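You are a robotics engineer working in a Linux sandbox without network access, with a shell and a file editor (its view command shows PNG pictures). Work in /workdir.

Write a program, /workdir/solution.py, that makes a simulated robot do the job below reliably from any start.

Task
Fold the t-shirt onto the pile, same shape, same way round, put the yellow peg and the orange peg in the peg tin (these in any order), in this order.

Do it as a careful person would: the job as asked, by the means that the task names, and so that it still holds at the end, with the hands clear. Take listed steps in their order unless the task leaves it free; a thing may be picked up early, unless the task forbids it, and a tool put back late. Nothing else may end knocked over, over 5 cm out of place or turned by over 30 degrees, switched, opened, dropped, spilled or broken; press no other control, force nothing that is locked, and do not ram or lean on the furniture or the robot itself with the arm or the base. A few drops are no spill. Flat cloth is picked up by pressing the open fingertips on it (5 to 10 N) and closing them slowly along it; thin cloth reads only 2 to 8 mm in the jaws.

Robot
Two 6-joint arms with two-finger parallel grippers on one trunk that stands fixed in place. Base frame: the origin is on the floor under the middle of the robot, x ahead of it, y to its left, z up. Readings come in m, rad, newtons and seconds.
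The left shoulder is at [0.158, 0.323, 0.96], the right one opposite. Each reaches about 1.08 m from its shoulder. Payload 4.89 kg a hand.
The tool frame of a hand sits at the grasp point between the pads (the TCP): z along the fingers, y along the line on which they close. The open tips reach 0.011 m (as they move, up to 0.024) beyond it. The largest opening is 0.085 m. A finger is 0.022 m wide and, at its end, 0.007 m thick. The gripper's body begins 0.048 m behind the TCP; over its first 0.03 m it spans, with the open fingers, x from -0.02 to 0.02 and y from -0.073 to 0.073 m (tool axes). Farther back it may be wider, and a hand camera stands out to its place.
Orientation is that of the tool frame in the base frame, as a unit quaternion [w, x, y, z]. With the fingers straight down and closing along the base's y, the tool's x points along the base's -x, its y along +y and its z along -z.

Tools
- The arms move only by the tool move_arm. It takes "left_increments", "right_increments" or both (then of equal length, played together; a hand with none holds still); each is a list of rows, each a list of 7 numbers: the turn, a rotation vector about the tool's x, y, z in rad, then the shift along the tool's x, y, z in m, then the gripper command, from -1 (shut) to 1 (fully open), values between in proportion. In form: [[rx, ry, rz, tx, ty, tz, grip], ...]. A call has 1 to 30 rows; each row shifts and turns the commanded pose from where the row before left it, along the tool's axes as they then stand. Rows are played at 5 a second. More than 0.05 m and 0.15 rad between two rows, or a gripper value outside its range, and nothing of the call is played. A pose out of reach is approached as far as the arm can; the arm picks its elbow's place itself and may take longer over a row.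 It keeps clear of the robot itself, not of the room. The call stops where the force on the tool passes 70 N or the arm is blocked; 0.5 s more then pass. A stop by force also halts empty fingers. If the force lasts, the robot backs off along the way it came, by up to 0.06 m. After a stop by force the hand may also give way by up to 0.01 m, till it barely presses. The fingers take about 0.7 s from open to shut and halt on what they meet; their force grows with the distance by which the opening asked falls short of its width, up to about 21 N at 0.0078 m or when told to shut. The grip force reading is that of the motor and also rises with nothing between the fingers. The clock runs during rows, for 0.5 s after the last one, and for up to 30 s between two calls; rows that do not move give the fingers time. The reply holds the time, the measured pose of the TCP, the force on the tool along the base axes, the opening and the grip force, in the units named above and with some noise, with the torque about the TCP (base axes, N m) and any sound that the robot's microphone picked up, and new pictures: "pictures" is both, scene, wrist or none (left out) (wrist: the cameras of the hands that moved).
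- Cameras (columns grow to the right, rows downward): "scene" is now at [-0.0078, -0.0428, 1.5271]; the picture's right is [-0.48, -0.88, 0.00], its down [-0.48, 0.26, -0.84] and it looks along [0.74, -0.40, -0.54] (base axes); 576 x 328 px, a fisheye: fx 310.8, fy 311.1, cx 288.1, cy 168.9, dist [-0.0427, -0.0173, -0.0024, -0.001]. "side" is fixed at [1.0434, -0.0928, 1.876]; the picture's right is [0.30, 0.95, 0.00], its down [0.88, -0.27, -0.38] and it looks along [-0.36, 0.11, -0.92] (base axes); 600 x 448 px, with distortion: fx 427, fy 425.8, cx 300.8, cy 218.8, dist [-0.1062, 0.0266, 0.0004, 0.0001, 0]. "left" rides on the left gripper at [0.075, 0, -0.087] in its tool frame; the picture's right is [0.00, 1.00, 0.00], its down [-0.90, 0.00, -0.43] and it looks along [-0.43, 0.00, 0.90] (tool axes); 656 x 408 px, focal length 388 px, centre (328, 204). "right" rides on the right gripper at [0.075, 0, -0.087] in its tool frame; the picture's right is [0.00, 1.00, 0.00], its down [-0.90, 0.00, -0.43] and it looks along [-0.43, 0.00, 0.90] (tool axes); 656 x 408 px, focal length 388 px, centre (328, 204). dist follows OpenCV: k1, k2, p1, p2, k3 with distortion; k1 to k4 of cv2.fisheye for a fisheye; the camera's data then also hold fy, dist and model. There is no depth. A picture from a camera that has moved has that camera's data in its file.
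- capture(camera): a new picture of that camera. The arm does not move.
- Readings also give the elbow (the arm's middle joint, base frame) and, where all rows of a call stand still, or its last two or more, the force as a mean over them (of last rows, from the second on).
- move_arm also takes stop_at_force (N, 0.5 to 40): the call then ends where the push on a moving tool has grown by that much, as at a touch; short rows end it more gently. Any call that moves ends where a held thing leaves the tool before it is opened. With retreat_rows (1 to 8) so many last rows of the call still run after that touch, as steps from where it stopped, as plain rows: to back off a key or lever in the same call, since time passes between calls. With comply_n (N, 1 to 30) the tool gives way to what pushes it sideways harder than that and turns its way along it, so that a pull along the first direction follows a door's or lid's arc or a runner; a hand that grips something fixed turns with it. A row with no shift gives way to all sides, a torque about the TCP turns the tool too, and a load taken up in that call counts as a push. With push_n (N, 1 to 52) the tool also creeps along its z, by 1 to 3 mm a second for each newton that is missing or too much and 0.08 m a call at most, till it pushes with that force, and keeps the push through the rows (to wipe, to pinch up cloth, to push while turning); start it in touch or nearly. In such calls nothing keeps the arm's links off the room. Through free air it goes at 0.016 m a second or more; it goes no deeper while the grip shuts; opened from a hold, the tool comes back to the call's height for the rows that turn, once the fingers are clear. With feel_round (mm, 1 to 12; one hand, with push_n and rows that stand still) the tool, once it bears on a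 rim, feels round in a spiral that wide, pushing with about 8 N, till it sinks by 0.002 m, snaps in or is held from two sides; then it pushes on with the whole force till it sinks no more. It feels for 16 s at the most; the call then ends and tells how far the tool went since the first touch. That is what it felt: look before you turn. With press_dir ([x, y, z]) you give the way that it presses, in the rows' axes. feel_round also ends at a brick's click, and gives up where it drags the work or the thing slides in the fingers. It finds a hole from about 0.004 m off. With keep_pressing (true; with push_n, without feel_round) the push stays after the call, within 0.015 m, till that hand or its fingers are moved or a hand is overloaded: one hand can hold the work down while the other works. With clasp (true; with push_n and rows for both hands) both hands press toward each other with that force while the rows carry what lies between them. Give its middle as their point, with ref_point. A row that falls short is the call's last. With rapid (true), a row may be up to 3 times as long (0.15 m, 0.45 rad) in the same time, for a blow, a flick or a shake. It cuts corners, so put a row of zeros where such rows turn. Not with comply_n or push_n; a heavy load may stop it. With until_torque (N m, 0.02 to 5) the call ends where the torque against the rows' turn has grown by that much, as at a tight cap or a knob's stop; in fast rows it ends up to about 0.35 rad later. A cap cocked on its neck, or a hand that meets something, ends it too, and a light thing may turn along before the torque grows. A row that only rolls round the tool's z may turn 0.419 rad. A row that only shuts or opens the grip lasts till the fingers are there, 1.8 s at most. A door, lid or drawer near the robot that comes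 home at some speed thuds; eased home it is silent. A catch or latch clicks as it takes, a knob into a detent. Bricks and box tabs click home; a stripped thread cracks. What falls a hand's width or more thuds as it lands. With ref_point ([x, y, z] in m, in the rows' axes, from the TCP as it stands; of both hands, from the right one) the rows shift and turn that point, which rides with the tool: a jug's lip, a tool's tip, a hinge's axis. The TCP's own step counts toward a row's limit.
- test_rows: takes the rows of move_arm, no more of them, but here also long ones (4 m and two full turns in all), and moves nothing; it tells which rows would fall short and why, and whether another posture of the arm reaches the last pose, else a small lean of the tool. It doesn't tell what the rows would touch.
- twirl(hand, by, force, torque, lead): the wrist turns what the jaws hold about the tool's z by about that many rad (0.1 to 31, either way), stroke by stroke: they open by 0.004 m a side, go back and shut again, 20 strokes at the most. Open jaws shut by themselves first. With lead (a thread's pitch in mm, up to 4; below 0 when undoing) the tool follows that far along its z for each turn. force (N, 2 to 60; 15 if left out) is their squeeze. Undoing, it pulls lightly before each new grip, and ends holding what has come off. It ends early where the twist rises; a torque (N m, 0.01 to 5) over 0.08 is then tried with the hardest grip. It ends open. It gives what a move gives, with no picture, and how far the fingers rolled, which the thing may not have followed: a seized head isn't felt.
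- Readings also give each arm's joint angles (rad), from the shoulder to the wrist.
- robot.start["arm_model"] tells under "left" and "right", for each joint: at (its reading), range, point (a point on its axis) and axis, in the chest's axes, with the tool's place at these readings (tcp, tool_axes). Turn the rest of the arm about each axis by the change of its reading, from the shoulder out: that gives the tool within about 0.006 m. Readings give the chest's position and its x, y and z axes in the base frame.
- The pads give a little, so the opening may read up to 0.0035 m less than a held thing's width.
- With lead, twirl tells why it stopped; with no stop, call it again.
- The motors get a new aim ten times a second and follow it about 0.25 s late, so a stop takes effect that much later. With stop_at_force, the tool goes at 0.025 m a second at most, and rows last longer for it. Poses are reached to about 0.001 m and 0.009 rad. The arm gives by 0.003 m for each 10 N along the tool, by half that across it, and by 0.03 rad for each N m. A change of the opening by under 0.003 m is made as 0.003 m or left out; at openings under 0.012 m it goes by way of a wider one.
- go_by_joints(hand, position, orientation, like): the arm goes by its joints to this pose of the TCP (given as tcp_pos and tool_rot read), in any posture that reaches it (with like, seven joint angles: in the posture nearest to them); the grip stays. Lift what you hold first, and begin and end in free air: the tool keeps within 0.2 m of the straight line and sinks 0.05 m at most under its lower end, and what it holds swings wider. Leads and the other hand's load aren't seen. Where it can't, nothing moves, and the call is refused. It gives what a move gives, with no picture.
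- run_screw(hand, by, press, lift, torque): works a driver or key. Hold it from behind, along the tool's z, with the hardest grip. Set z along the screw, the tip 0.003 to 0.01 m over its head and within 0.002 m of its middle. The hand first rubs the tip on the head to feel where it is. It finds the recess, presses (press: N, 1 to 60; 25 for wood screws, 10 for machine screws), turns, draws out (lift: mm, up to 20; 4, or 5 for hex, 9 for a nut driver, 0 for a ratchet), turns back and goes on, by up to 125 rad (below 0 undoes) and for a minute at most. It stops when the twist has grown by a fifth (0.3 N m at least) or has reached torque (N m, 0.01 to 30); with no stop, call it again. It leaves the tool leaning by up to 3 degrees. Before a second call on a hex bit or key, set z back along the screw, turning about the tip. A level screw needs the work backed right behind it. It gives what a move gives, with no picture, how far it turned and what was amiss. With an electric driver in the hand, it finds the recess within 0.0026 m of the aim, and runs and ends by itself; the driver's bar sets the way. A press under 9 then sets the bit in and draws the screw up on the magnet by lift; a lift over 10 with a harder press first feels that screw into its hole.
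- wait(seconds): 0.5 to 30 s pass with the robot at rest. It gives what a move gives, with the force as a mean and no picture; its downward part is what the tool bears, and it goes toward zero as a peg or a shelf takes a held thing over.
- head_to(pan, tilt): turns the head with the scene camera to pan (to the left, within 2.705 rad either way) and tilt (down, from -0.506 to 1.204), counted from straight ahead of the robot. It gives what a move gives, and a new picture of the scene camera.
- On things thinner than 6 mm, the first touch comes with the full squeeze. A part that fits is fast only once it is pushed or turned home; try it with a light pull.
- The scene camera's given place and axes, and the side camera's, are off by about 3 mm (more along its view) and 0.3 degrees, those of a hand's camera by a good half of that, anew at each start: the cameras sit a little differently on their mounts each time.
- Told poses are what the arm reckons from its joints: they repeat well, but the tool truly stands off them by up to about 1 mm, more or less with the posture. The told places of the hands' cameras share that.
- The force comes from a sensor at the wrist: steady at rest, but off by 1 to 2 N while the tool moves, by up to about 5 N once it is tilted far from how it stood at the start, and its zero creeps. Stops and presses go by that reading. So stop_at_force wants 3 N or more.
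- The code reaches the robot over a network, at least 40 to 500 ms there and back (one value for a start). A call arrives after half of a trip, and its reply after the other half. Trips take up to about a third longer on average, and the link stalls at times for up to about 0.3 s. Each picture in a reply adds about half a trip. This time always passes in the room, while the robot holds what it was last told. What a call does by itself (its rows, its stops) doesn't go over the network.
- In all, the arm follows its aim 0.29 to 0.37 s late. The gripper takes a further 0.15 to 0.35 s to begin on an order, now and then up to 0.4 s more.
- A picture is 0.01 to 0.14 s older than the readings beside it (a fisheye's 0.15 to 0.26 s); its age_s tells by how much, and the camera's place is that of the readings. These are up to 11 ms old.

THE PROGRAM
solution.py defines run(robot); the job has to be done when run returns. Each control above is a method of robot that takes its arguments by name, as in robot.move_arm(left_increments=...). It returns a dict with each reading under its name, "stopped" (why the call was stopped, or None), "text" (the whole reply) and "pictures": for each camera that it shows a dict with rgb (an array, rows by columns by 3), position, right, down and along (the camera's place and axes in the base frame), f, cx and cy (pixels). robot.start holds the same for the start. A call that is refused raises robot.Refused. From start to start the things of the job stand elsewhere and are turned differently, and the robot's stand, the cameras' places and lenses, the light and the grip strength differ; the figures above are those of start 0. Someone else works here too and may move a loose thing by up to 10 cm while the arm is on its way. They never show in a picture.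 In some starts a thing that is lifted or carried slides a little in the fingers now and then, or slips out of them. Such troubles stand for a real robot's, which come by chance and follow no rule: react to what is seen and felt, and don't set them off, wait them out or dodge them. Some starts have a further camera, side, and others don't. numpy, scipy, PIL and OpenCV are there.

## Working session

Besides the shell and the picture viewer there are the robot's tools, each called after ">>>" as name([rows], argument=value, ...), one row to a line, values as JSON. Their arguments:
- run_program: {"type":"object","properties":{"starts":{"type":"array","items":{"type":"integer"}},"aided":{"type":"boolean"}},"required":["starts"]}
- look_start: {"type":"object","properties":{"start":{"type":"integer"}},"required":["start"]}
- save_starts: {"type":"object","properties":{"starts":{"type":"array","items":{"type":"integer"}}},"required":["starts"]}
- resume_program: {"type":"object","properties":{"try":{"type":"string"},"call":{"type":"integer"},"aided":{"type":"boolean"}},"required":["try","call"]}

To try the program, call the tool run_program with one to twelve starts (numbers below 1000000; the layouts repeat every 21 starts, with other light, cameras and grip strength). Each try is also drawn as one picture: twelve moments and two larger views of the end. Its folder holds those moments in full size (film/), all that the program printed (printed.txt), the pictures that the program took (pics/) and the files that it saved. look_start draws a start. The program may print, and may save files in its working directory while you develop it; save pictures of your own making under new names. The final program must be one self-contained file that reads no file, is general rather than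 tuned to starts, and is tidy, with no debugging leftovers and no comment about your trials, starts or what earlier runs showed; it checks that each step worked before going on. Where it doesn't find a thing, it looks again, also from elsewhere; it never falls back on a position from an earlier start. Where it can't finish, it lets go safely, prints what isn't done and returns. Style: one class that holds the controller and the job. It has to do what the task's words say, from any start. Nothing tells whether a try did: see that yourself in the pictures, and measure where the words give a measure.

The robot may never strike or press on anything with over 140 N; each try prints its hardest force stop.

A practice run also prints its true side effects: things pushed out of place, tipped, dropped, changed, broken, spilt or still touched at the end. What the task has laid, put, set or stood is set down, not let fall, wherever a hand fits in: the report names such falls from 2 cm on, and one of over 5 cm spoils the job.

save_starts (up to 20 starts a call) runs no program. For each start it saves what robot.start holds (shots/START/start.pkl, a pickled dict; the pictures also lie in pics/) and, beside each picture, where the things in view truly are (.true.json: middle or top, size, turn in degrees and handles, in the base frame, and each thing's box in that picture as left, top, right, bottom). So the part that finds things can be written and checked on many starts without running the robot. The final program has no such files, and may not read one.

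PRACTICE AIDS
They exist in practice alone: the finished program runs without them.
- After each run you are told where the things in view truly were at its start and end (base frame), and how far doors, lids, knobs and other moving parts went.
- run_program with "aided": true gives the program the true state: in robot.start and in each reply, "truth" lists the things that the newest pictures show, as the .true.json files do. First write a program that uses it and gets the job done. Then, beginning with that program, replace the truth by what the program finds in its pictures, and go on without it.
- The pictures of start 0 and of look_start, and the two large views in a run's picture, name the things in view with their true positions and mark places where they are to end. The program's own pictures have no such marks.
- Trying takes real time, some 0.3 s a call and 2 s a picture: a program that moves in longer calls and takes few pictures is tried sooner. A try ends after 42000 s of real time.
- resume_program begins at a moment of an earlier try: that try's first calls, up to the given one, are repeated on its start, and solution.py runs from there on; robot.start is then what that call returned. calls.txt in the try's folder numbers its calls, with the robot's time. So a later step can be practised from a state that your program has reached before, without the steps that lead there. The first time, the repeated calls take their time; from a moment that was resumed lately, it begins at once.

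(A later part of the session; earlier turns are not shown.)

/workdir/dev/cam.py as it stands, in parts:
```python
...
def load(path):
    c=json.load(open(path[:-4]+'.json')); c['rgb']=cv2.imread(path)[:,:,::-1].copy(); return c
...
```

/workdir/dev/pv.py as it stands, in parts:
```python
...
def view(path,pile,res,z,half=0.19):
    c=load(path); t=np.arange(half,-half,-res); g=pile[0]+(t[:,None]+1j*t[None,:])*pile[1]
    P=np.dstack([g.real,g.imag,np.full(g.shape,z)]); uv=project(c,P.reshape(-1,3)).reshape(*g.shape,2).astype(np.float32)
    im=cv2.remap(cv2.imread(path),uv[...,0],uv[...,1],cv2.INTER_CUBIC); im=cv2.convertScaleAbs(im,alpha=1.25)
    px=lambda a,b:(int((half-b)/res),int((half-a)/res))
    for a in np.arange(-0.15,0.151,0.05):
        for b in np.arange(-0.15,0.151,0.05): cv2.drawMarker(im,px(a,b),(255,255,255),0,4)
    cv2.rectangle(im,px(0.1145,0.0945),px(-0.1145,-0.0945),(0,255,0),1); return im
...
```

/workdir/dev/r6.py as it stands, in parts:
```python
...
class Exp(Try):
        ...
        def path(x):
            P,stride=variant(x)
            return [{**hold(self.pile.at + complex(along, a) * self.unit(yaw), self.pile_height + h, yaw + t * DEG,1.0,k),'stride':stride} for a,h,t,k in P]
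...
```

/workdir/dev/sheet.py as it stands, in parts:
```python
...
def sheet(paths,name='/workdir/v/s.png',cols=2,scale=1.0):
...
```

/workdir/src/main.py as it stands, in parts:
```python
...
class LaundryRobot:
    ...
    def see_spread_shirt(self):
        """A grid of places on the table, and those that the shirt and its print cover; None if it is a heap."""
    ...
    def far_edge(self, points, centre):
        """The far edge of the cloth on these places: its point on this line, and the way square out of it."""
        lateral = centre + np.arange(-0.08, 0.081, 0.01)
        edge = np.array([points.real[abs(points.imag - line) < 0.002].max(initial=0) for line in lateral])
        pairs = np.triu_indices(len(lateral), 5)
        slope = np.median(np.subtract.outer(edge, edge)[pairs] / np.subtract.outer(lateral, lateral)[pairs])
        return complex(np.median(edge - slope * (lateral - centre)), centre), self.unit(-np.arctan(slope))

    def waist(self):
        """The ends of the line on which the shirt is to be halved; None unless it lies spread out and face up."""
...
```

View /workdir/v/s.png

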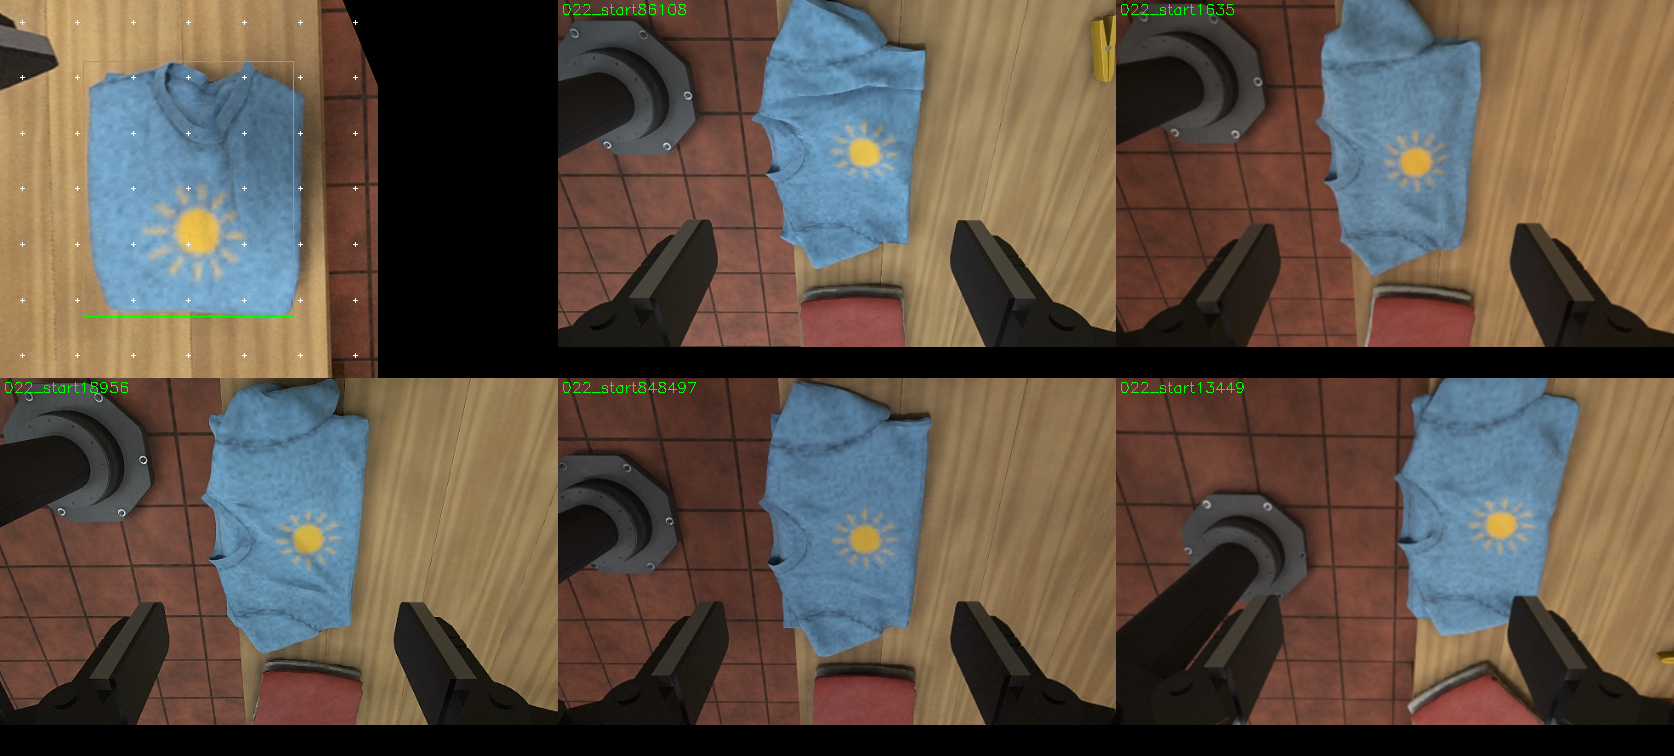

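```bash
cd /workdir; cat > /tmp/m2.py <<'E'
import sys,glob; sys.path[:0]=['/workdir/dev','/workdir/src']
import numpy as np, cv2, main as S
from cam import load, onplane; from pv import view; from sheet import sheet
def pic(f): return {k:np.array(v) if isinstance(v,list) else v for k,v in load(f).items()}
sys.argv=['x']; from world import EDGE
class T(S.LaundryRobot):
    def __init__(s): s.table_z=0.74; s.places={}; s.origin=0j; s.inward=1+0j
    def look_at(s,*a,**k): return s.p
    def nearer_hand(s,*a): return 'left'
ims=[]
for d in sorted(glob.glob('/workdir/runs/022_*')+glob.glob('/workdir/runs/019_*')):
    n=int(d.split('start')[1])
    if n%21==9: continue
    t=T(); t.origin=complex(EDGE[n%21]); got=[]
    for f in sorted(glob.glob(d+'/pics/*_right.png')+glob.glob(d+'/pics/*_left.png'))[2:]:
        p=load(f)
        if not 1.22<p['position'][2]<1.3 or abs(p['right'][0])>0.05: continue
        t.p=pic(f); t.places['shirt']=complex(0.15,p['position'][1]+0.02); sp=t.see_spread_shirt()
        if sp: got.append((f,sp,t.waist()))
    if len(got)<2: print(n,len(got)); continue
    f,(g,cl,disc),e=got[-1]; pts=g[cl]; hem,down=t.far_edge(pts,np.median(pts.imag[pts.real>0.12])); L=(pts-hem)/down
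    w=[np.ptp(L.imag[abs(L.real+x)<0.003])*1000 for x in (0.03,0.08,0.13,0.17)]
    mid=(e['left']+e['right'])/2
    print(n,len(got),'span %.0f'%(abs(e['left']-e['right'])*1000),'widths',*['%.0f'%x for x in w],'print off %.0f'%(((g[disc].mean()-mid)/down).imag*1000 if disc.sum()>60 else np.nan))
    if n in (86108,1635,18956,1063):
        for f,_,_ in got[-2:]:
            im=view(f,(t.origin+0.13+1j*mid.imag,1),0.0013,0.742,0.27); cv2.putText(im,str(n),(3,14),0,0.5,(0,255,0),1); ims.append(im)
sheet(ims,cols=4)
E
python /tmp/m2.py
```

```text
105 2 span 267 widths 282 303 310 312 print off 2
1063 2 span 252 widths 249 264 283 290 print off 7
2101 2 span 261 widths 291 296 298 301 print off 1
217 2 span 259 widths 245 275 289 298 print off 2
3161 2 span 250 widths 228 263 282 290 print off 3
357017 2 span 256 widths 269 285 296 298 print off 2
42002 2 span 228 widths 243 260 263 266 print off 14
630003 2 span 253 widths 270 278 290 294 print off 4
777005 2 span 260 widths 254 284 299 302 print off 2
84015 2 span 252 widths 276 285 293 296 print off 6
924019 2 span 250 widths 270 281 285 290 print off -5
1054 2 span 246 widths 252 257 270 281 print off 8
1635 2 span 252 widths 273 288 291 293 print off 2
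18956 2 span 249 widths 271 276 283 290 print off -1
315012 2 span 250 widths 272 285 290 292 print off -1
391 2 span 261 widths 253 277 289 299 print off 3
46682 2 span 250 widths 270 282 287 291 print off 2
577 2 span 241 widths 249 269 281 282 print off 3
651016 2 span 243 widths 238 255 269 281 print off 3
6999 2 span 259 widths 281 292 299 302 print off -2
848497 2 span 250 widths 254 268 282 288 print off 1
86108 2 span 223 widths 230 248 259 262 print off 13
```

View /workdir/v/s.png

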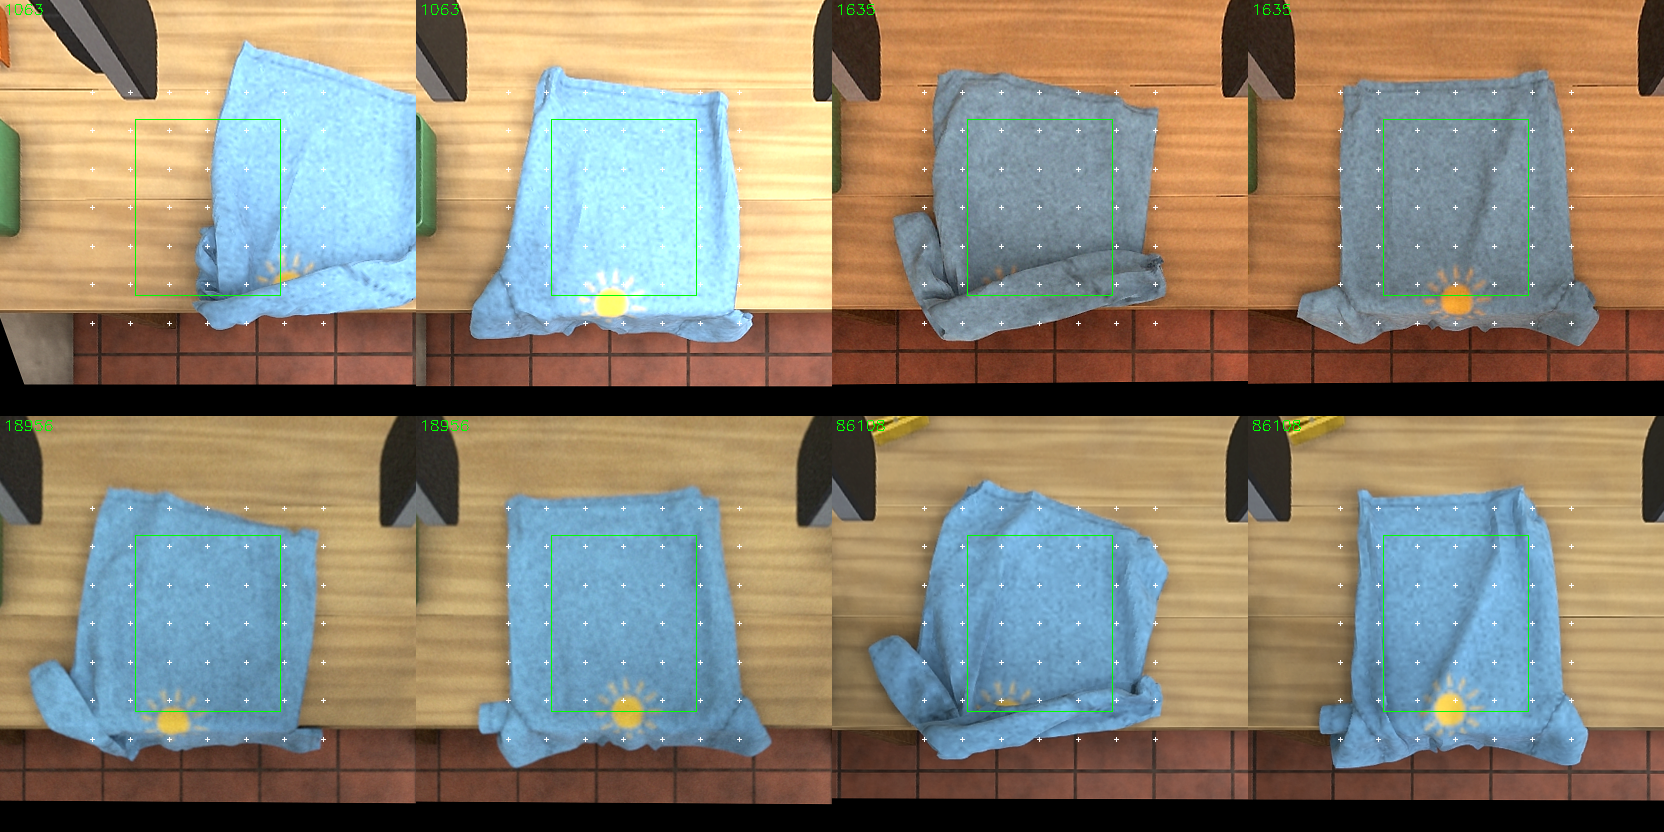

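```bash
cd /workdir; for d in runs/01[0-8]_* runs/00[89]_*; do c=$(grep -c '>> straight' $d/printed.txt); if [ "$c" -gt 1 ]; then echo "$d"; grep -E '>> (straight|waist|area|halved)' $d/printed.txt | cut -c1-130; fi; done | head -90; echo; for d in runs/01[5-8]_*; do echo "$d $(grep '>> waist' $d/printed.txt | tail -1 | grep -oE 'float64\([0-9.]{5}' | tail -1)"; done | sort -k2 | head -12
```

```text
runs/011_start13
[57 119.4|1358] >> area (np.float64(0.09205875000000001), np.int64(0))
[61 135.1|1757] >> straight True true 0.067+0.197j -0 corners 0.270+0.069j 0.263+0.333j -0.011+0.407j 0.003+0.012j neck 0.002+0.19
[81 177.5|2118] >> area (np.float64(0.0672795), np.int64(0))
[81 177.5|2118] >> waist None true 0.053+0.074j -0 corners 0.263-0.017j 0.189+0.254j -0.010+0.232j -0.013-0.045j neck -0.012+0.020
[81 177.5|2118] >> halved False
[83 180.2|2126] >> area (np.float64(0.06732675), np.int64(0))
[87 196.3|2606] >> straight True true 0.056+0.206j -0 corners 0.248+0.089j 0.240+0.356j 0.013+0.389j -0.002+0.035j neck 0.009+0.20
[89 199.4|2641] >> area (np.float64(0.083493), np.int64(61))
[89 199.4|2641] >> waist (array([ 0.044+0.333j,  0.049+0.078j, -0.059-0.004j]), np.float64(0.2545921678294183)) true 0.056+0.206j 
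[93 218.2|3228] >> halved True
runs/011_start18
[40 73.3|859] >> area (np.float64(0.086274), np.int64(0))
[44 88.1|1271] >> straight True true 0.082+0.021j -0 corners 0.294-0.098j 0.287+0.169j 0.025+0.186j -0.010-0.170j neck -0.002+0.02
[56 110.9|1360] >> area (np.float64(0.096615), np.int64(586))
[56 110.9|1360] >> waist (array([ 0.086+0.143j,  0.094-0.103j, -0.073+0.j   ]), np.float64(0.24578905077860608)) true 0.082+0.021j
[62 128.6|1857] >> halved False
[64 131.2|1873] >> area (np.float64(0.0488475), np.int64(0))
[68 146.2|2341] >> straight True true 0.102+0.017j -0 corners 0.210-0.084j 0.280+0.102j -0.007+0.166j 0.100-0.092j neck -0.024-0.0
[70 148.9|2359] >> area (np.float64(0.06555825), np.int64(374))
[70 148.9|2359] >> waist (array([ 0.088+0.103j,  0.05 -0.066j, -0.011-0.032j]), np.float64(0.17317503912893065)) true 0.102+0.017j
[70 148.9|2359] >> halved False
[72 150.7|2365] >> area (np.float64(0.06552675), np.int64(369))
[76 165.5|2871] >> straight True true 0.116+0.009j -0 corners 0.245-0.066j 0.270+0.103j 0.004+0.146j 0.135-0.050j neck -0.024-0.08
[78 168.2|2880] >> area (np.float64(0.064044), np.int64(405))
[78 168.2|2880] >> waist (array([ 0.069+0.088j,  0.089-0.073j, -0.005-0.023j]), np.float64(0.16177607361015078)) true 0.116+0.009j
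[78 168.2|2880] >> halved False
runs/011_start32
[40 71.2|975] >> area (np.float64(0.09164475), np.int64(0))
[44 86.3|1685] >> straight True true 0.076+0.077j 0 corners 0.276-0.027j 0.272+0.189j -0.006+0.207j -0.029-0.091j neck 0.001+0.090
[60 115.1|1798] >> area (np.float64(0.088821), np.int64(593))
[60 115.1|1798] >> waist (array([ 0.083+0.183j,  0.089-0.044j, -0.077+0.014j]), np.float64(0.22617808253737554)) true 0.076+0.077j
[60 115.1|1798] >> halved False
[62 116.5|1803] >> area (np.float64(0.08883225), np.int64(597))
[66 131.5|2232] >> straight True true 0.068+0.070j 0 corners 0.264-0.028j 0.245+0.126j 0.006+0.135j -0.023-0.106j neck -0.001+0.08
[68 134.1|2262] >> area (np.float64(0.07983225000000001), np.int64(451))
[68 134.1|2262] >> waist (array([ 0.071+0.17j ,  0.071-0.045j, -0.073+0.018j]), np.float64(0.21550000000000022)) true 0.067+0.070j
[72 156.5|3043] >> halved True
runs/011_start34
[57 104.8|859] >> area (np.float64(0.096066), np.int64(587))
[61 119.6|1216] >> straight True true 0.082+0.188j -0 corners 0.293+0.048j 0.285+0.325j 0.000+0.383j 0.006+0.005j neck 0.006+0.190
[81 156.3|1492] >> area (np.float64(0.07620075), np.int64(0))
[81 156.3|1492] >> waist None true 0.062+0.088j -0 corners 0.284-0.007j 0.196+0.274j 0.014+0.229j -0.006-0.050j neck 0.007+0.012j 
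[81 156.3|1492] >> halved False
[83 158.4|1499] >> area (np.float64(0.0762975), np.int64(0))
[87 172.7|1866] >> straight True true 0.082+0.202j -0 corners 0.293+0.059j 0.286+0.311j 0.004+0.390j 0.007+0.033j neck 0.003+0.210
[89 175.3|1885] >> area (np.float64(0.09538875000000001), np.int64(523))
[89 175.3|1885] >> waist (array([ 0.092+0.322j,  0.075+0.069j, -0.07 -0.j   ]), np.float64(0.25393864813598366)) true 0.082+0.202j
[95 198.7|2687] >> halved False
[97 201.2|2697] >> area None
[120 236.8|3578] >> area None
[131 262.6|4342] >> area (np.float64(0.0613215), np.int64(0))
[135 277.1|4788] >> straight True true 0.091+0.205j -0 corners -0.029+0.201j -0.017+0.137j 0.308+0.092j 0.000+0.298j neck 0.217+0.
[137 279.7|4801] >> area (np.float64(0.07421175), np.int64(337))
[137 279.7|4801] >> waist (array([0.076+0.29j , 0.104+0.101j, 0.05 +0.041j]), np.float64(0.1903291480010417)) true 0.091+0.205j -0
[137 279.7|4801] >> halved False
runs/013_start9
[56 118.6|1093] >> area (np.float64(0.07590375), np.int64(0))
[61 135.6|1505] >> straight True true 0.055+0.255j 45 corners 0.165+0.138j 0.161+0.327j -0.004+0.288j 0.003+0.108j neck -0.024+0.3
[63 138.4|1529] >> area (np.float64(0.07018200000000001), np.int64(437))
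[63 138.4|1529] >> waist None true 0.055+0.255j 45 corners 0.165+0.138j 0.161+0.327j -0.004+0.288j 0.004+0.109j neck -0.023+0.343j
[63 138.4|1529] >> halved False
[65 140.3|1534] >> area (np.float64(0.070218), np.int64(433))
[70 157.4|1924] >> straight True true 0.075+0.271j 45 corners 0.181+0.148j 0.181+0.316j 0.033+0.301j -0.018+0.136j neck -0.023+0.3
[72 160.2|1933] >> area (np.float64(0.0721305), np.int64(593))
[72 160.2|1933] >> waist None true 0.075+0.271j 45 corners 0.181+0.148j 0.181+0.316j 0.033+0.301j -0.018+0.136j neck -0.023+0.387j
[72 160.2|1933] >> halved False
[74 162.1|1938] >> area (np.float64(0.07214625), np.int64(591))
[81 184.9|2512] >> straight True true 0.101+0.275j 45 corners 0.190+0.148j 0.231+0.303j 0.052+0.296j -0.019+0.180j neck -0.014+0.4
[83 187.8|2523] >> area (np.float64(0.07421625), np.int64(603))
[83 187.8|2523] >> waist None true 0.101+0.275j 45 corners 0.190+0.148j 0.231+0.303j 0.052+0.296j -0.019+0.180j neck -0.014+0.415j
[83 187.8|2523] >> halved False

runs/015_start51 
runs/016_start72 
runs/018_start54 float64(0.232
runs/017_start8 float64(0.234
runs/017_start9 float64(0.234
runs/016_start61 float64(0.235
runs/016_start74 float64(0.235
runs/018_start44 float64(0.235
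runs/017_start30 float64(0.239
runs/016_start71 float64(0.241
runs/017_start51 float64(0.244
runs/016_start66 float64(0.246
```

```bash
cd /workdir; timeout 200 python dev/w8.py 0 8 | cut -c1-160; cp src/main.py src/main_023.py; cp src/main.py solution.py; python -c "import solution; print(solution.run)"; sed -n 488,530p solution.py; python -c "
for n in (16317,84001,2585,420003,6998,945007,1271,189015,10622,525019,63013,1479): print(n,n%21,end=' | ')"
```

```text
0 edge 0.7 heap 0.20-0.20j pile 0.27 -0.44 -0 | pushes 10 pile off 3 1 tin 1 pegs 23 22 t 247  
1 edge 0.7 heap 0.18-0.26j pile 0.24 -0.51 -6 | pushes 7 pile off 9 0 tin 0 pegs 23 22 t 227  
2 edge 0.6 heap 0.18-0.17j pile 0.22 -0.43 -24 | pushes 6 pile off 6 0 tin 0 pegs 23 22 t 161  
3 edge 0.6 heap 0.17-0.31j pile 0.25 -0.63 4 | pushes 6 pile off 7 0 tin 1 pegs 23 22 t 220  
4 edge 0.65 heap 0.17-0.26j pile 0.19 -0.61 23 | pushes 7 pile off 6 0 tin 1 pegs 24 22 t 210  
5 edge 0.6 heap 0.20-0.14j pile 0.22 -0.40 -29 | pushes 5 pile off 7 0 tin 1 pegs 24 21 t 184  
6 edge 0.7 heap 0.22-0.14j pile 0.18 -0.40 17 | pushes 8 pile off 8 0 tin 1 pegs 22 23 t 224  
7 edge 0.7 heap 0.20-0.20j pile 0.24 -0.51 -21 | pushes 7 pile off 7 -0 tin 1 pegs 23 22 t 227  
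<function run at 0x7f4e4465b060>
        return self.rectangle(self.inspect("tin"))

    def carry(self, hand, name, grip, goals, lift, thickness, opening, into=None):
        """Grip a thing and set it down at the first of the goals where nothing is in its way. What goes
        into another thing is put back if that has moved or has no room.

        Tell whether it stayed in the hand, by the range of thickness that it has between the fingers.
        """
        shut = max(thickness[0] - 0.009, 0.0)

        def moved_with_it(*steps):
            return self.move(*steps) and thickness[0] < self.opening(hand) < thickness[1]

        def over(pose, height):
            return {hand: pose._replace(height=pose.height + height, width=shut), "stride": 0.04}

        def lowered_onto(goal):
            """Tilted since it was gripped, the thing touches down early, with its end."""
            tilt = abs(goal.lean / self.unit(goal.yaw) - grip.lean / self.unit(grip.yaw))
            self.move(over(goal, min(lift, 0.034)))
            return not self.feel(over(goal, -0.001), 4) or self.aim[hand].height < goal.height + 0.006 + 0.04 * tilt

        above = self.with_other_resting(hand, grip._replace(height=grip.height + 0.05))
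        if not self.move(*self.travel(above), {"rows": 1}) or self.has_moved(hand, name) or self.feel({hand: grip}, 8):
            return False
        held = moved_with_it({**over(grip, 0.0), "rows": 3}, {"rows": 2})
        goals = [*goals, grip] if into else list(goals)
        while held and goals:
            goal = goals.pop(0)
            held = moved_with_it(over(self.aim[hand]._replace(height=goal.height), lift), {"rows": 1},
                                 over(goal, lift), {"rows": 1})
            if held and goals and into and self.has_moved(hand, into):
                goals = [grip]
            elif held and lowered_onto(goal):
                break
        opened = self.aim[hand]._replace(width=opening)
        self.move({hand: opened, "rows": 2}, {"rows": 2}, {hand: self.raised(hand, opened, 0.09)}, {"rows": 1})
        return held

    def side_of_tin(self, peg):
        """The side of a peg on which the tin leaves no room for a finger: 1, -1, or 0 for none."""
        tin = (self.outlines["tin"] - peg.at) / self.unit(peg.yaw)
        return np.sign(tin.imag[(abs(tin.real) < 0.015) & (abs(tin.imag) < 0.032)].sum())
16317 0 | 84001 1 | 2585 2 | 420003 3 | 6998 5 | 945007 7 | 1271 11 | 189015 15 | 10622 17 | 525019 19 | 63013 13 | 1479 9 | 
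```

>>> run_program(starts=[16317,84001,2585,420003,6998,945007,1271,189015,10622,525019,63013,1479])

```text
start 16317: the program ran to its end; ended at 359 s after 160 calls; force stops 0; side effects: none; picture: runs/023_start16317/film.png
truly, at the start (base frame, m): sky blue t-shirt middle [0.887, -0.327, 0.766], its own corners (two of the hem, then the upper outer ends) [[0.903, -0.338, 0.741], [0.883, -0.274, 0.741], [0.871, -0.234, 0.745], [0.934, -0.414, 0.741]], the middle of its top edge [0.914, -0.215, 0.741], 24% lying open; yellow peg middle [1.012, 0.034, 0.748], turned 162.0 degrees; peg tin top [0.823, 0.038, 0.744], turned -107.0 degrees; orange peg middle [0.934, 0.26, 0.748], turned 30.0 degrees; folded red t-shirt middle [0.928, -0.581, 0.771], turned -74.0 degrees; peg tin middle [0.823, 0.038, 0.76], turned -107.0 degrees; folded white t-shirt middle [0.931, -0.584, 0.75], turned -77.0 degrees
truly, at the end (base frame, m): sky blue t-shirt middle [0.916, -0.584, 0.795], its own corners (two of the hem, then the upper outer ends) [[1.029, -0.542, 0.785], [1.018, -0.61, 0.783], [0.914, -0.56, 0.792], [0.954, -0.581, 0.79]], the middle of its top edge [1.025, -0.563, 0.79], 27% lying open; yellow peg middle [0.814, 0.053, 0.752], turned 70.0 degrees; peg tin top [0.829, 0.033, 0.744], turned -106.0 degrees; orange peg middle [0.844, 0.026, 0.752], turned -107.0 degrees

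start 84001: the program ran to its end; ended at 370 s after 153 calls; force stops 0; side effects: none; picture: runs/023_start84001/film.png
truly, at the start (base frame, m): sky blue t-shirt middle [0.782, -0.306, 0.766], its own corners (two of the hem, then the upper outer ends) [[0.801, -0.311, 0.741], [0.762, -0.256, 0.741], [0.738, -0.222, 0.745], [0.854, -0.374, 0.741]], the middle of its top edge [0.773, -0.191, 0.741], 24% lying open; yellow peg middle [0.676, 0.266, 0.748], turned -65.0 degrees; peg tin top [0.697, 0.089, 0.744], turned -99.0 degrees; orange peg middle [1.034, 0.155, 0.748], turned 164.0 degrees; peg tin middle [0.697, 0.089, 0.76], turned -99.0 degrees
truly, at the end (base frame, m): sky blue t-shirt middle [0.752, -0.537, 0.794], its own corners (two of the hem, then the upper outer ends) [[0.863, -0.495, 0.783], [0.84, -0.572, 0.783], [0.773, -0.502, 0.8], [0.786, -0.555, 0.782]], the middle of its top edge [0.87, -0.538, 0.789], 28% lying open; yellow peg middle [0.675, 0.108, 0.752], turned -103.0 degrees; peg tin top [0.691, 0.089, 0.744], turned -98.0 degrees; orange peg middle [0.701, 0.067, 0.752], turned 82.0 degrees; folded red t-shirt middle [0.767, -0.532, 0.771], turned -89.0 degrees; folded white t-shirt middle [0.77, -0.534, 0.75], turned -92.0 degrees

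start 2585: the program ran to its end; ended at 367 s after 166 calls; force stops 0; side effects: none; picture: runs/023_start2585/film.png
truly, at the start (base frame, m): sky blue t-shirt middle [0.785, -0.31, 0.766], its own corners (two of the hem, then the upper outer ends) [[0.804, -0.309, 0.741], [0.75, -0.27, 0.741], [0.716, -0.245, 0.745], [0.875, -0.352, 0.741]], the middle of its top edge [0.739, -0.205, 0.741], 24% lying open; yellow peg middle [0.791, 0.285, 0.748], turned -144.0 degrees; peg tin top [0.769, 0.086, 0.744], turned -2.0 degrees; orange peg middle [0.901, 0.107, 0.748], turned -37.0 degrees; peg tin middle [0.769, 0.086, 0.76], turned -2.0 degrees; folded red t-shirt middle [0.836, -0.564, 0.771], turned -91.0 degrees; folded white t-shirt middle [0.834, -0.574, 0.75], turned -93.0 degrees
truly, at the end (base frame, m): sky blue t-shirt middle [0.815, -0.559, 0.795], its own corners (two of the hem, then the upper outer ends) [[0.925, -0.535, 0.785], [0.896, -0.587, 0.783], [0.835, -0.529, 0.796], [0.851, -0.576, 0.782]], the middle of its top edge [0.934, -0.566, 0.789], 28% lying open; yellow peg middle [0.79, 0.104, 0.752], turned 174.0 degrees; peg tin top [0.769, 0.088, 0.744], turned -2.0 degrees; orange peg middle [0.749, 0.074, 0.752], turned -2.0 degrees

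start 420003: the program ran to its end; ended at 361 s after 153 calls; force stops 0; side effects: none; picture: runs/023_start420003/film.png
truly, at the start (base frame, m): sky blue t-shirt middle [0.895, -0.098, 0.766], its own corners (two of the hem, then the upper outer ends) [[0.913, -0.103, 0.741], [0.874, -0.048, 0.741], [0.849, -0.014, 0.745], [0.967, -0.165, 0.741]], the middle of its top edge [0.884, 0.017, 0.741], 24% lying open; yellow peg middle [0.865, 0.452, 0.748], turned 115.0 degrees; peg tin top [0.791, 0.293, 0.744], turned -105.0 degrees; orange peg middle [0.902, 0.266, 0.748], turned -40.0 degrees; peg tin middle [0.791, 0.293, 0.76], turned -105.0 degrees
truly, at the end (base frame, m): sky blue t-shirt middle [0.924, -0.407, 0.794], its own corners (two of the hem, then the upper outer ends) [[1.032, -0.407, 0.783], [0.995, -0.452, 0.783], [0.96, -0.379, 0.795], [0.957, -0.441, 0.782]], the middle of its top edge [1.037, -0.437, 0.797], 28% lying open; yellow peg middle [0.781, 0.314, 0.752], turned -110.0 degrees; peg tin top [0.793, 0.292, 0.744], turned -106.0 degrees; orange peg middle [0.802, 0.27, 0.752], turned 74.0 degrees

start 6998: the program ran to its end; ended at 350 s after 164 calls; force stops 0; side effects: none; picture: runs/023_start6998/film.png
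truly, at the start (base frame, m): sky blue t-shirt middle [0.896, -0.154, 0.766], its own corners (two of the hem, then the upper outer ends) [[0.914, -0.158, 0.741], [0.872, -0.106, 0.741], [0.844, -0.074, 0.745], [0.973, -0.216, 0.741]], the middle of its top edge [0.877, -0.04, 0.741], 24% lying open; yellow peg middle [0.783, 0.45, 0.748], turned -79.0 degrees; peg tin top [0.903, 0.18, 0.744], turned -54.0 degrees; orange peg middle [0.944, 0.319, 0.748], turned -99.0 degrees
truly, at the end (base frame, m): sky blue t-shirt middle [0.89, -0.461, 0.794], its own corners (two of the hem, then the upper outer ends) [[0.992, -0.418, 0.783], [0.97, -0.492, 0.783], [0.906, -0.427, 0.791], [0.962, -0.486, 0.783]], the middle of its top edge [0.999, -0.47, 0.786], 28% lying open; yellow peg middle [0.936, 0.18, 0.752], turned -62.0 degrees; peg tin top [0.908, 0.183, 0.744], turned -53.0 degrees; orange peg middle [0.887, 0.191, 0.752], turned 129.0 degrees

start 945007: the program ran to its end; ended at 286 s after 155 calls; force stops 0; side effects: none; picture: runs/023_start945007/film.png
truly, at the start (base frame, m): sky blue t-shirt middle [0.852, -0.238, 0.766], its own corners (two of the hem, then the upper outer ends) [[0.865, -0.251, 0.741], [0.858, -0.185, 0.741], [0.853, -0.143, 0.745], [0.881, -0.332, 0.741]], the middle of its top edge [0.899, -0.133, 0.741], 24% lying open; yellow peg middle [1.052, 0.146, 0.748], turned 8.0 degrees; peg tin top [0.828, 0.095, 0.744], turned -81.0 degrees; orange peg middle [0.828, 0.271, 0.748], turned 149.0 degrees; peg tin middle [0.828, 0.095, 0.76], turned -81.0 degrees
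truly, at the end (base frame, m): sky blue t-shirt middle [0.876, -0.533, 0.795], its own corners (two of the hem, then the upper outer ends) [[1.002, -0.519, 0.781], [0.95, -0.582, 0.783], [0.901, -0.507, 0.793], [0.927, -0.572, 0.782]], the middle of its top edge [0.988, -0.553, 0.79], 27% lying open; yellow peg middle [0.847, 0.075, 0.752], turned -90.0 degrees; peg tin top [0.827, 0.093, 0.744], turned -80.0 degrees; orange peg middle [0.809, 0.104, 0.752], turned 99.0 degrees

start 1271: the program ran to its end; ended at 321 s after 143 calls; force stops 0; side effects: none; picture: runs/023_start1271/film.png
truly, at the start (base frame, m): sky blue t-shirt middle [0.853, -0.146, 0.766], its own corners (two of the hem, then the upper outer ends) [[0.869, -0.156, 0.741], [0.847, -0.093, 0.741], [0.832, -0.054, 0.745], [0.904, -0.231, 0.741]], the middle of its top edge [0.875, -0.033, 0.741], 24% lying open; yellow peg middle [0.951, 0.327, 0.748], turned 18.0 degrees; peg tin top [0.788, 0.264, 0.744], turned -104.0 degrees; orange peg middle [0.96, 0.134, 0.748], turned 63.0 degrees; peg tin middle [0.788, 0.264, 0.76], turned -104.0 degrees
truly, at the end (base frame, m): sky blue t-shirt middle [0.834, -0.46, 0.795], its own corners (two of the hem, then the upper outer ends) [[0.954, -0.422, 0.786], [0.914, -0.507, 0.783], [0.845, -0.443, 0.793], [0.882, -0.474, 0.785]], the middle of its top edge [0.943, -0.456, 0.786], 28% lying open; yellow peg middle [0.767, 0.292, 0.752], turned 68.0 degrees; peg tin top [0.782, 0.268, 0.744], turned -104.0 degrees; orange peg middle [0.789, 0.248, 0.752], turned 75.0 degrees

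start 189015: the program ran to its end; ended at 330 s after 171 calls; force stops 0; side effects: none; picture: runs/023_start189015/film.png
truly, at the start (base frame, m): sky blue t-shirt middle [0.872, -0.326, 0.766], its own corners (two of the hem, then the upper outer ends) [[0.89, -0.333, 0.741], [0.859, -0.274, 0.741], [0.838, -0.237, 0.745], [0.935, -0.402, 0.741]], the middle of its top edge [0.877, -0.211, 0.741], 24% lying open; yellow peg middle [0.878, -0.022, 0.748], turned 146.0 degrees; peg tin top [0.793, 0.183, 0.744], turned -73.0 degrees; orange peg middle [1.084, 0.223, 0.748], turned -129.0 degrees; peg tin middle [0.793, 0.183, 0.76], turned -73.0 degrees; folded red t-shirt middle [0.883, -0.582, 0.771], turned -102.0 degrees; folded white t-shirt middle [0.879, -0.593, 0.75], turned -105.0 degrees
truly, at the end (base frame, m): sky blue t-shirt middle [0.877, -0.574, 0.794], its own corners (two of the hem, then the upper outer ends) [[0.981, -0.583, 0.786], [0.945, -0.638, 0.783], [0.91, -0.55, 0.791], [0.922, -0.612, 0.783]], the middle of its top edge [0.961, -0.59, 0.791], 28% lying open; yellow peg middle [0.825, 0.174, 0.752], turned 104.0 degrees; peg tin top [0.803, 0.185, 0.744], turned -72.0 degrees; orange peg middle [0.785, 0.198, 0.752], turned 108.0 degrees

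start 10622: the program ran to its end; ended at 264 s after 131 calls; force stops 0; side effects: none; picture: runs/023_start10622/film.png
truly, at the start (base frame, m): sky blue t-shirt middle [0.926, -0.134, 0.766], its own corners (two of the hem, then the upper outer ends) [[0.945, -0.135, 0.741], [0.895, -0.091, 0.741], [0.863, -0.063, 0.745], [1.011, -0.184, 0.741]], the middle of its top edge [0.89, -0.025, 0.741], 24% lying open; yellow peg middle [0.951, 0.266, 0.748], turned -10.0 degrees; peg tin top [0.801, 0.47, 0.744], turned -65.0 degrees; orange peg middle [0.853, 0.216, 0.748], turned 59.0 degrees; peg tin middle [0.801, 0.47, 0.76], turned -65.0 degrees
truly, at the end (base frame, m): sky blue t-shirt middle [0.915, -0.379, 0.795], its own corners (two of the hem, then the upper outer ends) [[1.021, -0.286, 0.781], [1.004, -0.432, 0.786], [0.946, -0.355, 0.787], [0.959, -0.382, 0.783]], the middle of its top edge [1.015, -0.372, 0.787], 29% lying open; yellow peg middle [0.824, 0.461, 0.752], turned -73.0 degrees; peg tin top [0.801, 0.47, 0.744], turned -65.0 degrees; orange peg middle [0.78, 0.482, 0.752], turned -65.0 degrees

start 525019: the program ran to its end; ended at 337 s after 153 calls; force stops 0; side effects: none; picture: runs/023_start525019/film.png
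truly, at the start (base frame, m): sky blue t-shirt middle [0.804, -0.301, 0.766], its own corners (two of the hem, then the upper outer ends) [[0.822, -0.308, 0.741], [0.791, -0.249, 0.741], [0.77, -0.212, 0.745], [0.867, -0.377, 0.741]], the middle of its top edge [0.809, -0.186, 0.741], 24% lying open; yellow peg middle [0.972, 0.296, 0.748], turned -161.0 degrees; peg tin top [0.676, 0.199, 0.744], turned -81.0 degrees; orange peg middle [0.776, 0.07, 0.748], turned 46.0 degrees; peg tin middle [0.676, 0.199, 0.76], turned -81.0 degrees
truly, at the end (base frame, m): sky blue t-shirt middle [0.802, -0.596, 0.795], its own corners (two of the hem, then the upper outer ends) [[0.892, -0.525, 0.787], [0.893, -0.596, 0.783], [0.808, -0.559, 0.796], [0.828, -0.587, 0.783]], the middle of its top edge [0.907, -0.543, 0.793], 28% lying open; yellow peg middle [0.693, 0.185, 0.752], turned 93.0 degrees; peg tin top [0.675, 0.201, 0.744], turned -81.0 degrees; orange peg middle [0.656, 0.217, 0.752], turned -83.0 degrees; peg tin middle [0.675, 0.201, 0.76], turned -81.0 degrees

start 63013: the program ran to its end; ended at 384 s after 181 calls; force stops 0; side effects: none; picture: runs/023_start63013/film.png
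truly, at the start (base frame, m): sky blue t-shirt middle [0.953, -0.149, 0.766], its own corners (two of the hem, then the upper outer ends) [[0.97, -0.156, 0.741], [0.938, -0.098, 0.741], [0.916, -0.062, 0.745], [1.017, -0.224, 0.741]], the middle of its top edge [0.955, -0.034, 0.741], 24% lying open; yellow peg middle [0.931, 0.486, 0.748], turned -154.0 degrees; peg tin top [0.912, 0.183, 0.744], turned -112.0 degrees; orange peg middle [0.876, 0.344, 0.748], turned -80.0 degrees
truly, at the end (base frame, m): sky blue t-shirt middle [0.931, -0.463, 0.795], its own corners (two of the hem, then the upper outer ends) [[1.051, -0.416, 0.785], [1.014, -0.511, 0.783], [0.935, -0.452, 0.8], [1.005, -0.48, 0.782]], the middle of its top edge [1.044, -0.459, 0.785], 28% lying open; yellow peg middle [0.903, 0.214, 0.752], turned -115.0 degrees; peg tin top [0.911, 0.186, 0.744], turned -112.0 degrees; orange peg middle [0.915, 0.166, 0.752], turned 68.0 degrees

start 1479: the program ran to its end; ended at 367 s after 165 calls; force stops 0; side effects: none; picture: runs/023_start1479/film.png
truly, at the start (base frame, m): sky blue t-shirt middle [0.554, -0.524, 0.766], its own corners (two of the hem, then the upper outer ends) [[0.566, -0.539, 0.741], [0.568, -0.473, 0.741], [0.568, -0.43, 0.745], [0.571, -0.622, 0.741]], the middle of its top edge [0.615, -0.427, 0.741], 24% lying open; yellow peg middle [1.036, -0.305, 0.748], turned -161.0 degrees; peg tin top [0.706, -0.243, 0.744], turned -132.0 degrees; orange peg middle [0.709, -0.406, 0.748], turned 11.0 degrees; peg tin middle [0.706, -0.243, 0.76], turned -132.0 degrees; folded red t-shirt middle [0.323, -0.804, 0.771], turned -160.0 degrees; folded white t-shirt middle [0.317, -0.801, 0.75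], turned -162.0 degrees
truly, at the end (base frame, m): sky blue t-shirt middle [0.324, -0.792, 0.795], its own corners (two of the hem, then the upper outer ends) [[0.402, -0.884, 0.783], [0.293, -0.88, 0.786], [0.352, -0.792, 0.791], [0.31, -0.844, 0.783]], the middle of its top edge [0.346, -0.894, 0.785], 27% lying open; yellow peg middle [0.706, -0.269, 0.752], turned -140.0 degrees; peg tin top [0.705, -0.244, 0.744], turned -132.0 degrees; orange peg middle [0.704, -0.221, 0.752], turned 50.0 degrees; folded red t-shirt middle [0.326, -0.8, 0.771], turned -160.0 degrees; folded white t-shirt middle [0.325, -0.799, 0.75], turned -163.0 degrees
```

```bash
cd /workdir; cmp solution.py src/main_023.py && echo same; for d in runs/023_*; do echo "$d: [$(cat $d/printed.txt | tr '\n' ' ' | cut -c1-200)] $(awk '{printf "%s", ($4=="capture")?"|":"m"}' $d/calls.txt | cut -c1-200)"; done; python dev/fin.py 023
```

```text
same
runs/023_start10622: [] mmmmmmmmm|mmm|m|m|mmmmmmm|m|mmmmmmm|m|mmmmmm|mmmmmm|mmmmmm|mmm|mmm|mmm|mmm|m|mmmmmmmmmm|mmm|mmm|mmm|m|m|m|mmm|mmmm|m|m|m|mmm|mmmm|m
runs/023_start1271: [] mmmmmmmmm|mmm|m|m|mmmmmmm|m|m|mmmmmmm|m|m|mmmmmm|mmmmmm|mmmmmm|mmm|mmm|mmm|m|mmmmmmmmmm|mmm|mmm|mmm|m|m|mmmmmmm|m|m|m|mmm|mmmm|m|m|m|mmm|mmmm|m
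runs/023_start1479: [] mmmmmm|m|mmmmmm|mmm|m|m|mmmmmmm|m|mmmmmmm|m|m|mmmmmmm|m|m|mmmmmm|mmmmmm|mmmmmm|mmm|mmm|m|mmmmmmmmmmmmmmmmmmmmmmmm|mmm|mmm|m|m|mmmmmmm|m|m|m|mmm|mmmm|m|m|m|mmm|mmmm|m
runs/023_start16317: [] mmmmmmmmm|mmm|m|m|mmmmmmm|m|mmmmmmm|m|m|m|mmmmmmmm|m|m|mmmmmm|mmmmmm|mmmmmm|mmm|mmm|mmm|m|mmmmmmmmmm|mmm|mmm|mmm|m|m|mmmmmmm|m|m|m|mmm|mmmm|m|m|m|mmm|mmm|mmmm|m
runs/023_start189015: [] mmmmmm|m|mmmmmm|mmm|m|m|mmmmmmm|m|mmmmmmm|m|m|m|mmmmmmmm|m|m|mmmmmm|mmmmmm|mmmmmm|mmm|mmm|mmm|m|mmmmmmmmmmmmmmmmmmmmmmm|mmm|mmm|m|m|mmmmmmm|m|m|m|mmm|mmmm|m|m|m|mmm|mmmm|m
runs/023_start2585: [] mmmmmmmmm|mmm|m|m|mmmmmmm|m|mmmmmmm|m|m|mmmmmmm|m|m|mmmmmm|mmmmmm|mmmmmm|mmm|mmm|mmm|m|mmmmmmmmmmmmmmmmmmmmmmm|mmm|mmm|mmm|m|m|mmmmmmm|m|m|m|mmm|mmmm|m|m|m|mmm|mmmm|m
runs/023_start420003: [] mmmmmmmmm|mmm|m|m|mmmmmmm|m|mmmmmmm|m|m|mmmmmmm|m|m|mmmmmm|mmmmmm|mmmmmm|mmm|mmm|mmm|m|mmmmmmmmmm|mmm|mmm|mmm|m|m|mmmmmmm|m|m|m|mmm|mmmm|m|m|m|mmm|mmmm|m
runs/023_start525019: [] mmmmmm|m|mmmmmm|mmm|m|m|mmmmmmm|m|m|mmmmmmm|m|m|mmmmmm|mmmmmm|mmmmmm|mmm|mmm|mmm|m|mmmmmmmmmm|mmm|mmm|mmm|mmm|m|m|mmmmmmm|m|m|m|mmm|mmmm|m|m|m|mmm|mmmm|m
runs/023_start63013: [] mmmmmmmmm|mmm|m|m|mmmmmmm|m|mmmmmmm|m|m|mmmmmmm|m|m|mmmmmm|mmmmmm|mmmmmm|mmm|mmm|mmm|mmm|m|mmmmmmmmmm|mmm|mmm|mmm|mmm|mmm|mmm|m|m|mmmmmmm|m|m|m|mmm|mmmm|m|m|m|mmmmmmm|m|m|mmm|mmmm|m
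runs/023_start6998: [] mmmmmmmmm|mmm|m|m|mmmmmmm|m|m|mmmmmmm|m|m|mmmmmm|mmmmmm|mmmmmm|mmm|mmm|mmm|mmm|m|mmmmmmmmmmmmmmmmmmmmmmm|mmm|mmm|mmm|mmm|m|m|mmmmmmm|m|m|m|mmm|mmmm|m|m|m|mmm|mmmm|m
runs/023_start84001: [] mmmmmmmmm|mmm|m|m|mmmmmmm|m|m|mmmmmmm|m|m|mmmmmm|mmmmmm|mmmmmm|mmm|mmm|m|mmmmmmmmmmmm|mmm|mmm|mmm|m|m|mmmmmmm|m|m|m|mmm|mmmm|m|m|m|mmmmmmm|m|m|mmm|mmmm|m
runs/023_start945007: [] mmmmmmmmm|mmm|m|m|mmmmmmm|m|m|mmmmmmm|m|m|mmmmmm|mmmmmm|mmmmmm|mmm|mmm|mmm|m|mmmmmmmmmm|mmm|mmm|mmm|m|m|mmmmmmm|m|m|m|mmmmmmm|m|m|mmm|mmmm|m|m|m|mmm|mmmm|m
          xmin  xmax  ymin  ymax   len   wid    px    py  fill pileL pileW
    1271  -121   116   -97   104   237   201   -46    26    88   221   187 098_right 114_right 128_right
    1479  -112   108  -100    98   220   198   -39     4    91   217   185 111_right 143_right 152_right
    2585  -119   116  -100    98   235   198   -46     5    91   220   187 110_right 141_right 155_right
    6998  -119   125   -99   102   244   201   -32     2    87   219   187 101_right 133_right 151_right
   10622  -118   111   -99   112   229   211   -47    -2    87   219   185 096_right 112_right 126_right
   16317  -120   113  -101    91   234   192   -51    13    89   219   186 114_right 130_right 144_right
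   63013  -116   124   -97   113   240   210   -46    16    82   219   187 114_right 130_right 157_right
   84001  -124   109  -105    96   233   201   -54    -8    91   217   185 093_right 112_right 126_right
  189015  -114   121   -99    98   235   198   -34     2    89   217   185 118_right 149_right 158_right
  420003  -117   119   -96   100   236   196   -40     8    90   218   184 112_right 128_right 142_right
  525019  -120   111  -100    92   231   192   -46     8    89   218   185 103_right 119_right 137_right
  945007  -118   122   -97    98   240   196   -44    17    86   218   186 095_right 111_right 125_right
    mean  -118   116   -99   100   234   199   -44     8    88   219   186
```

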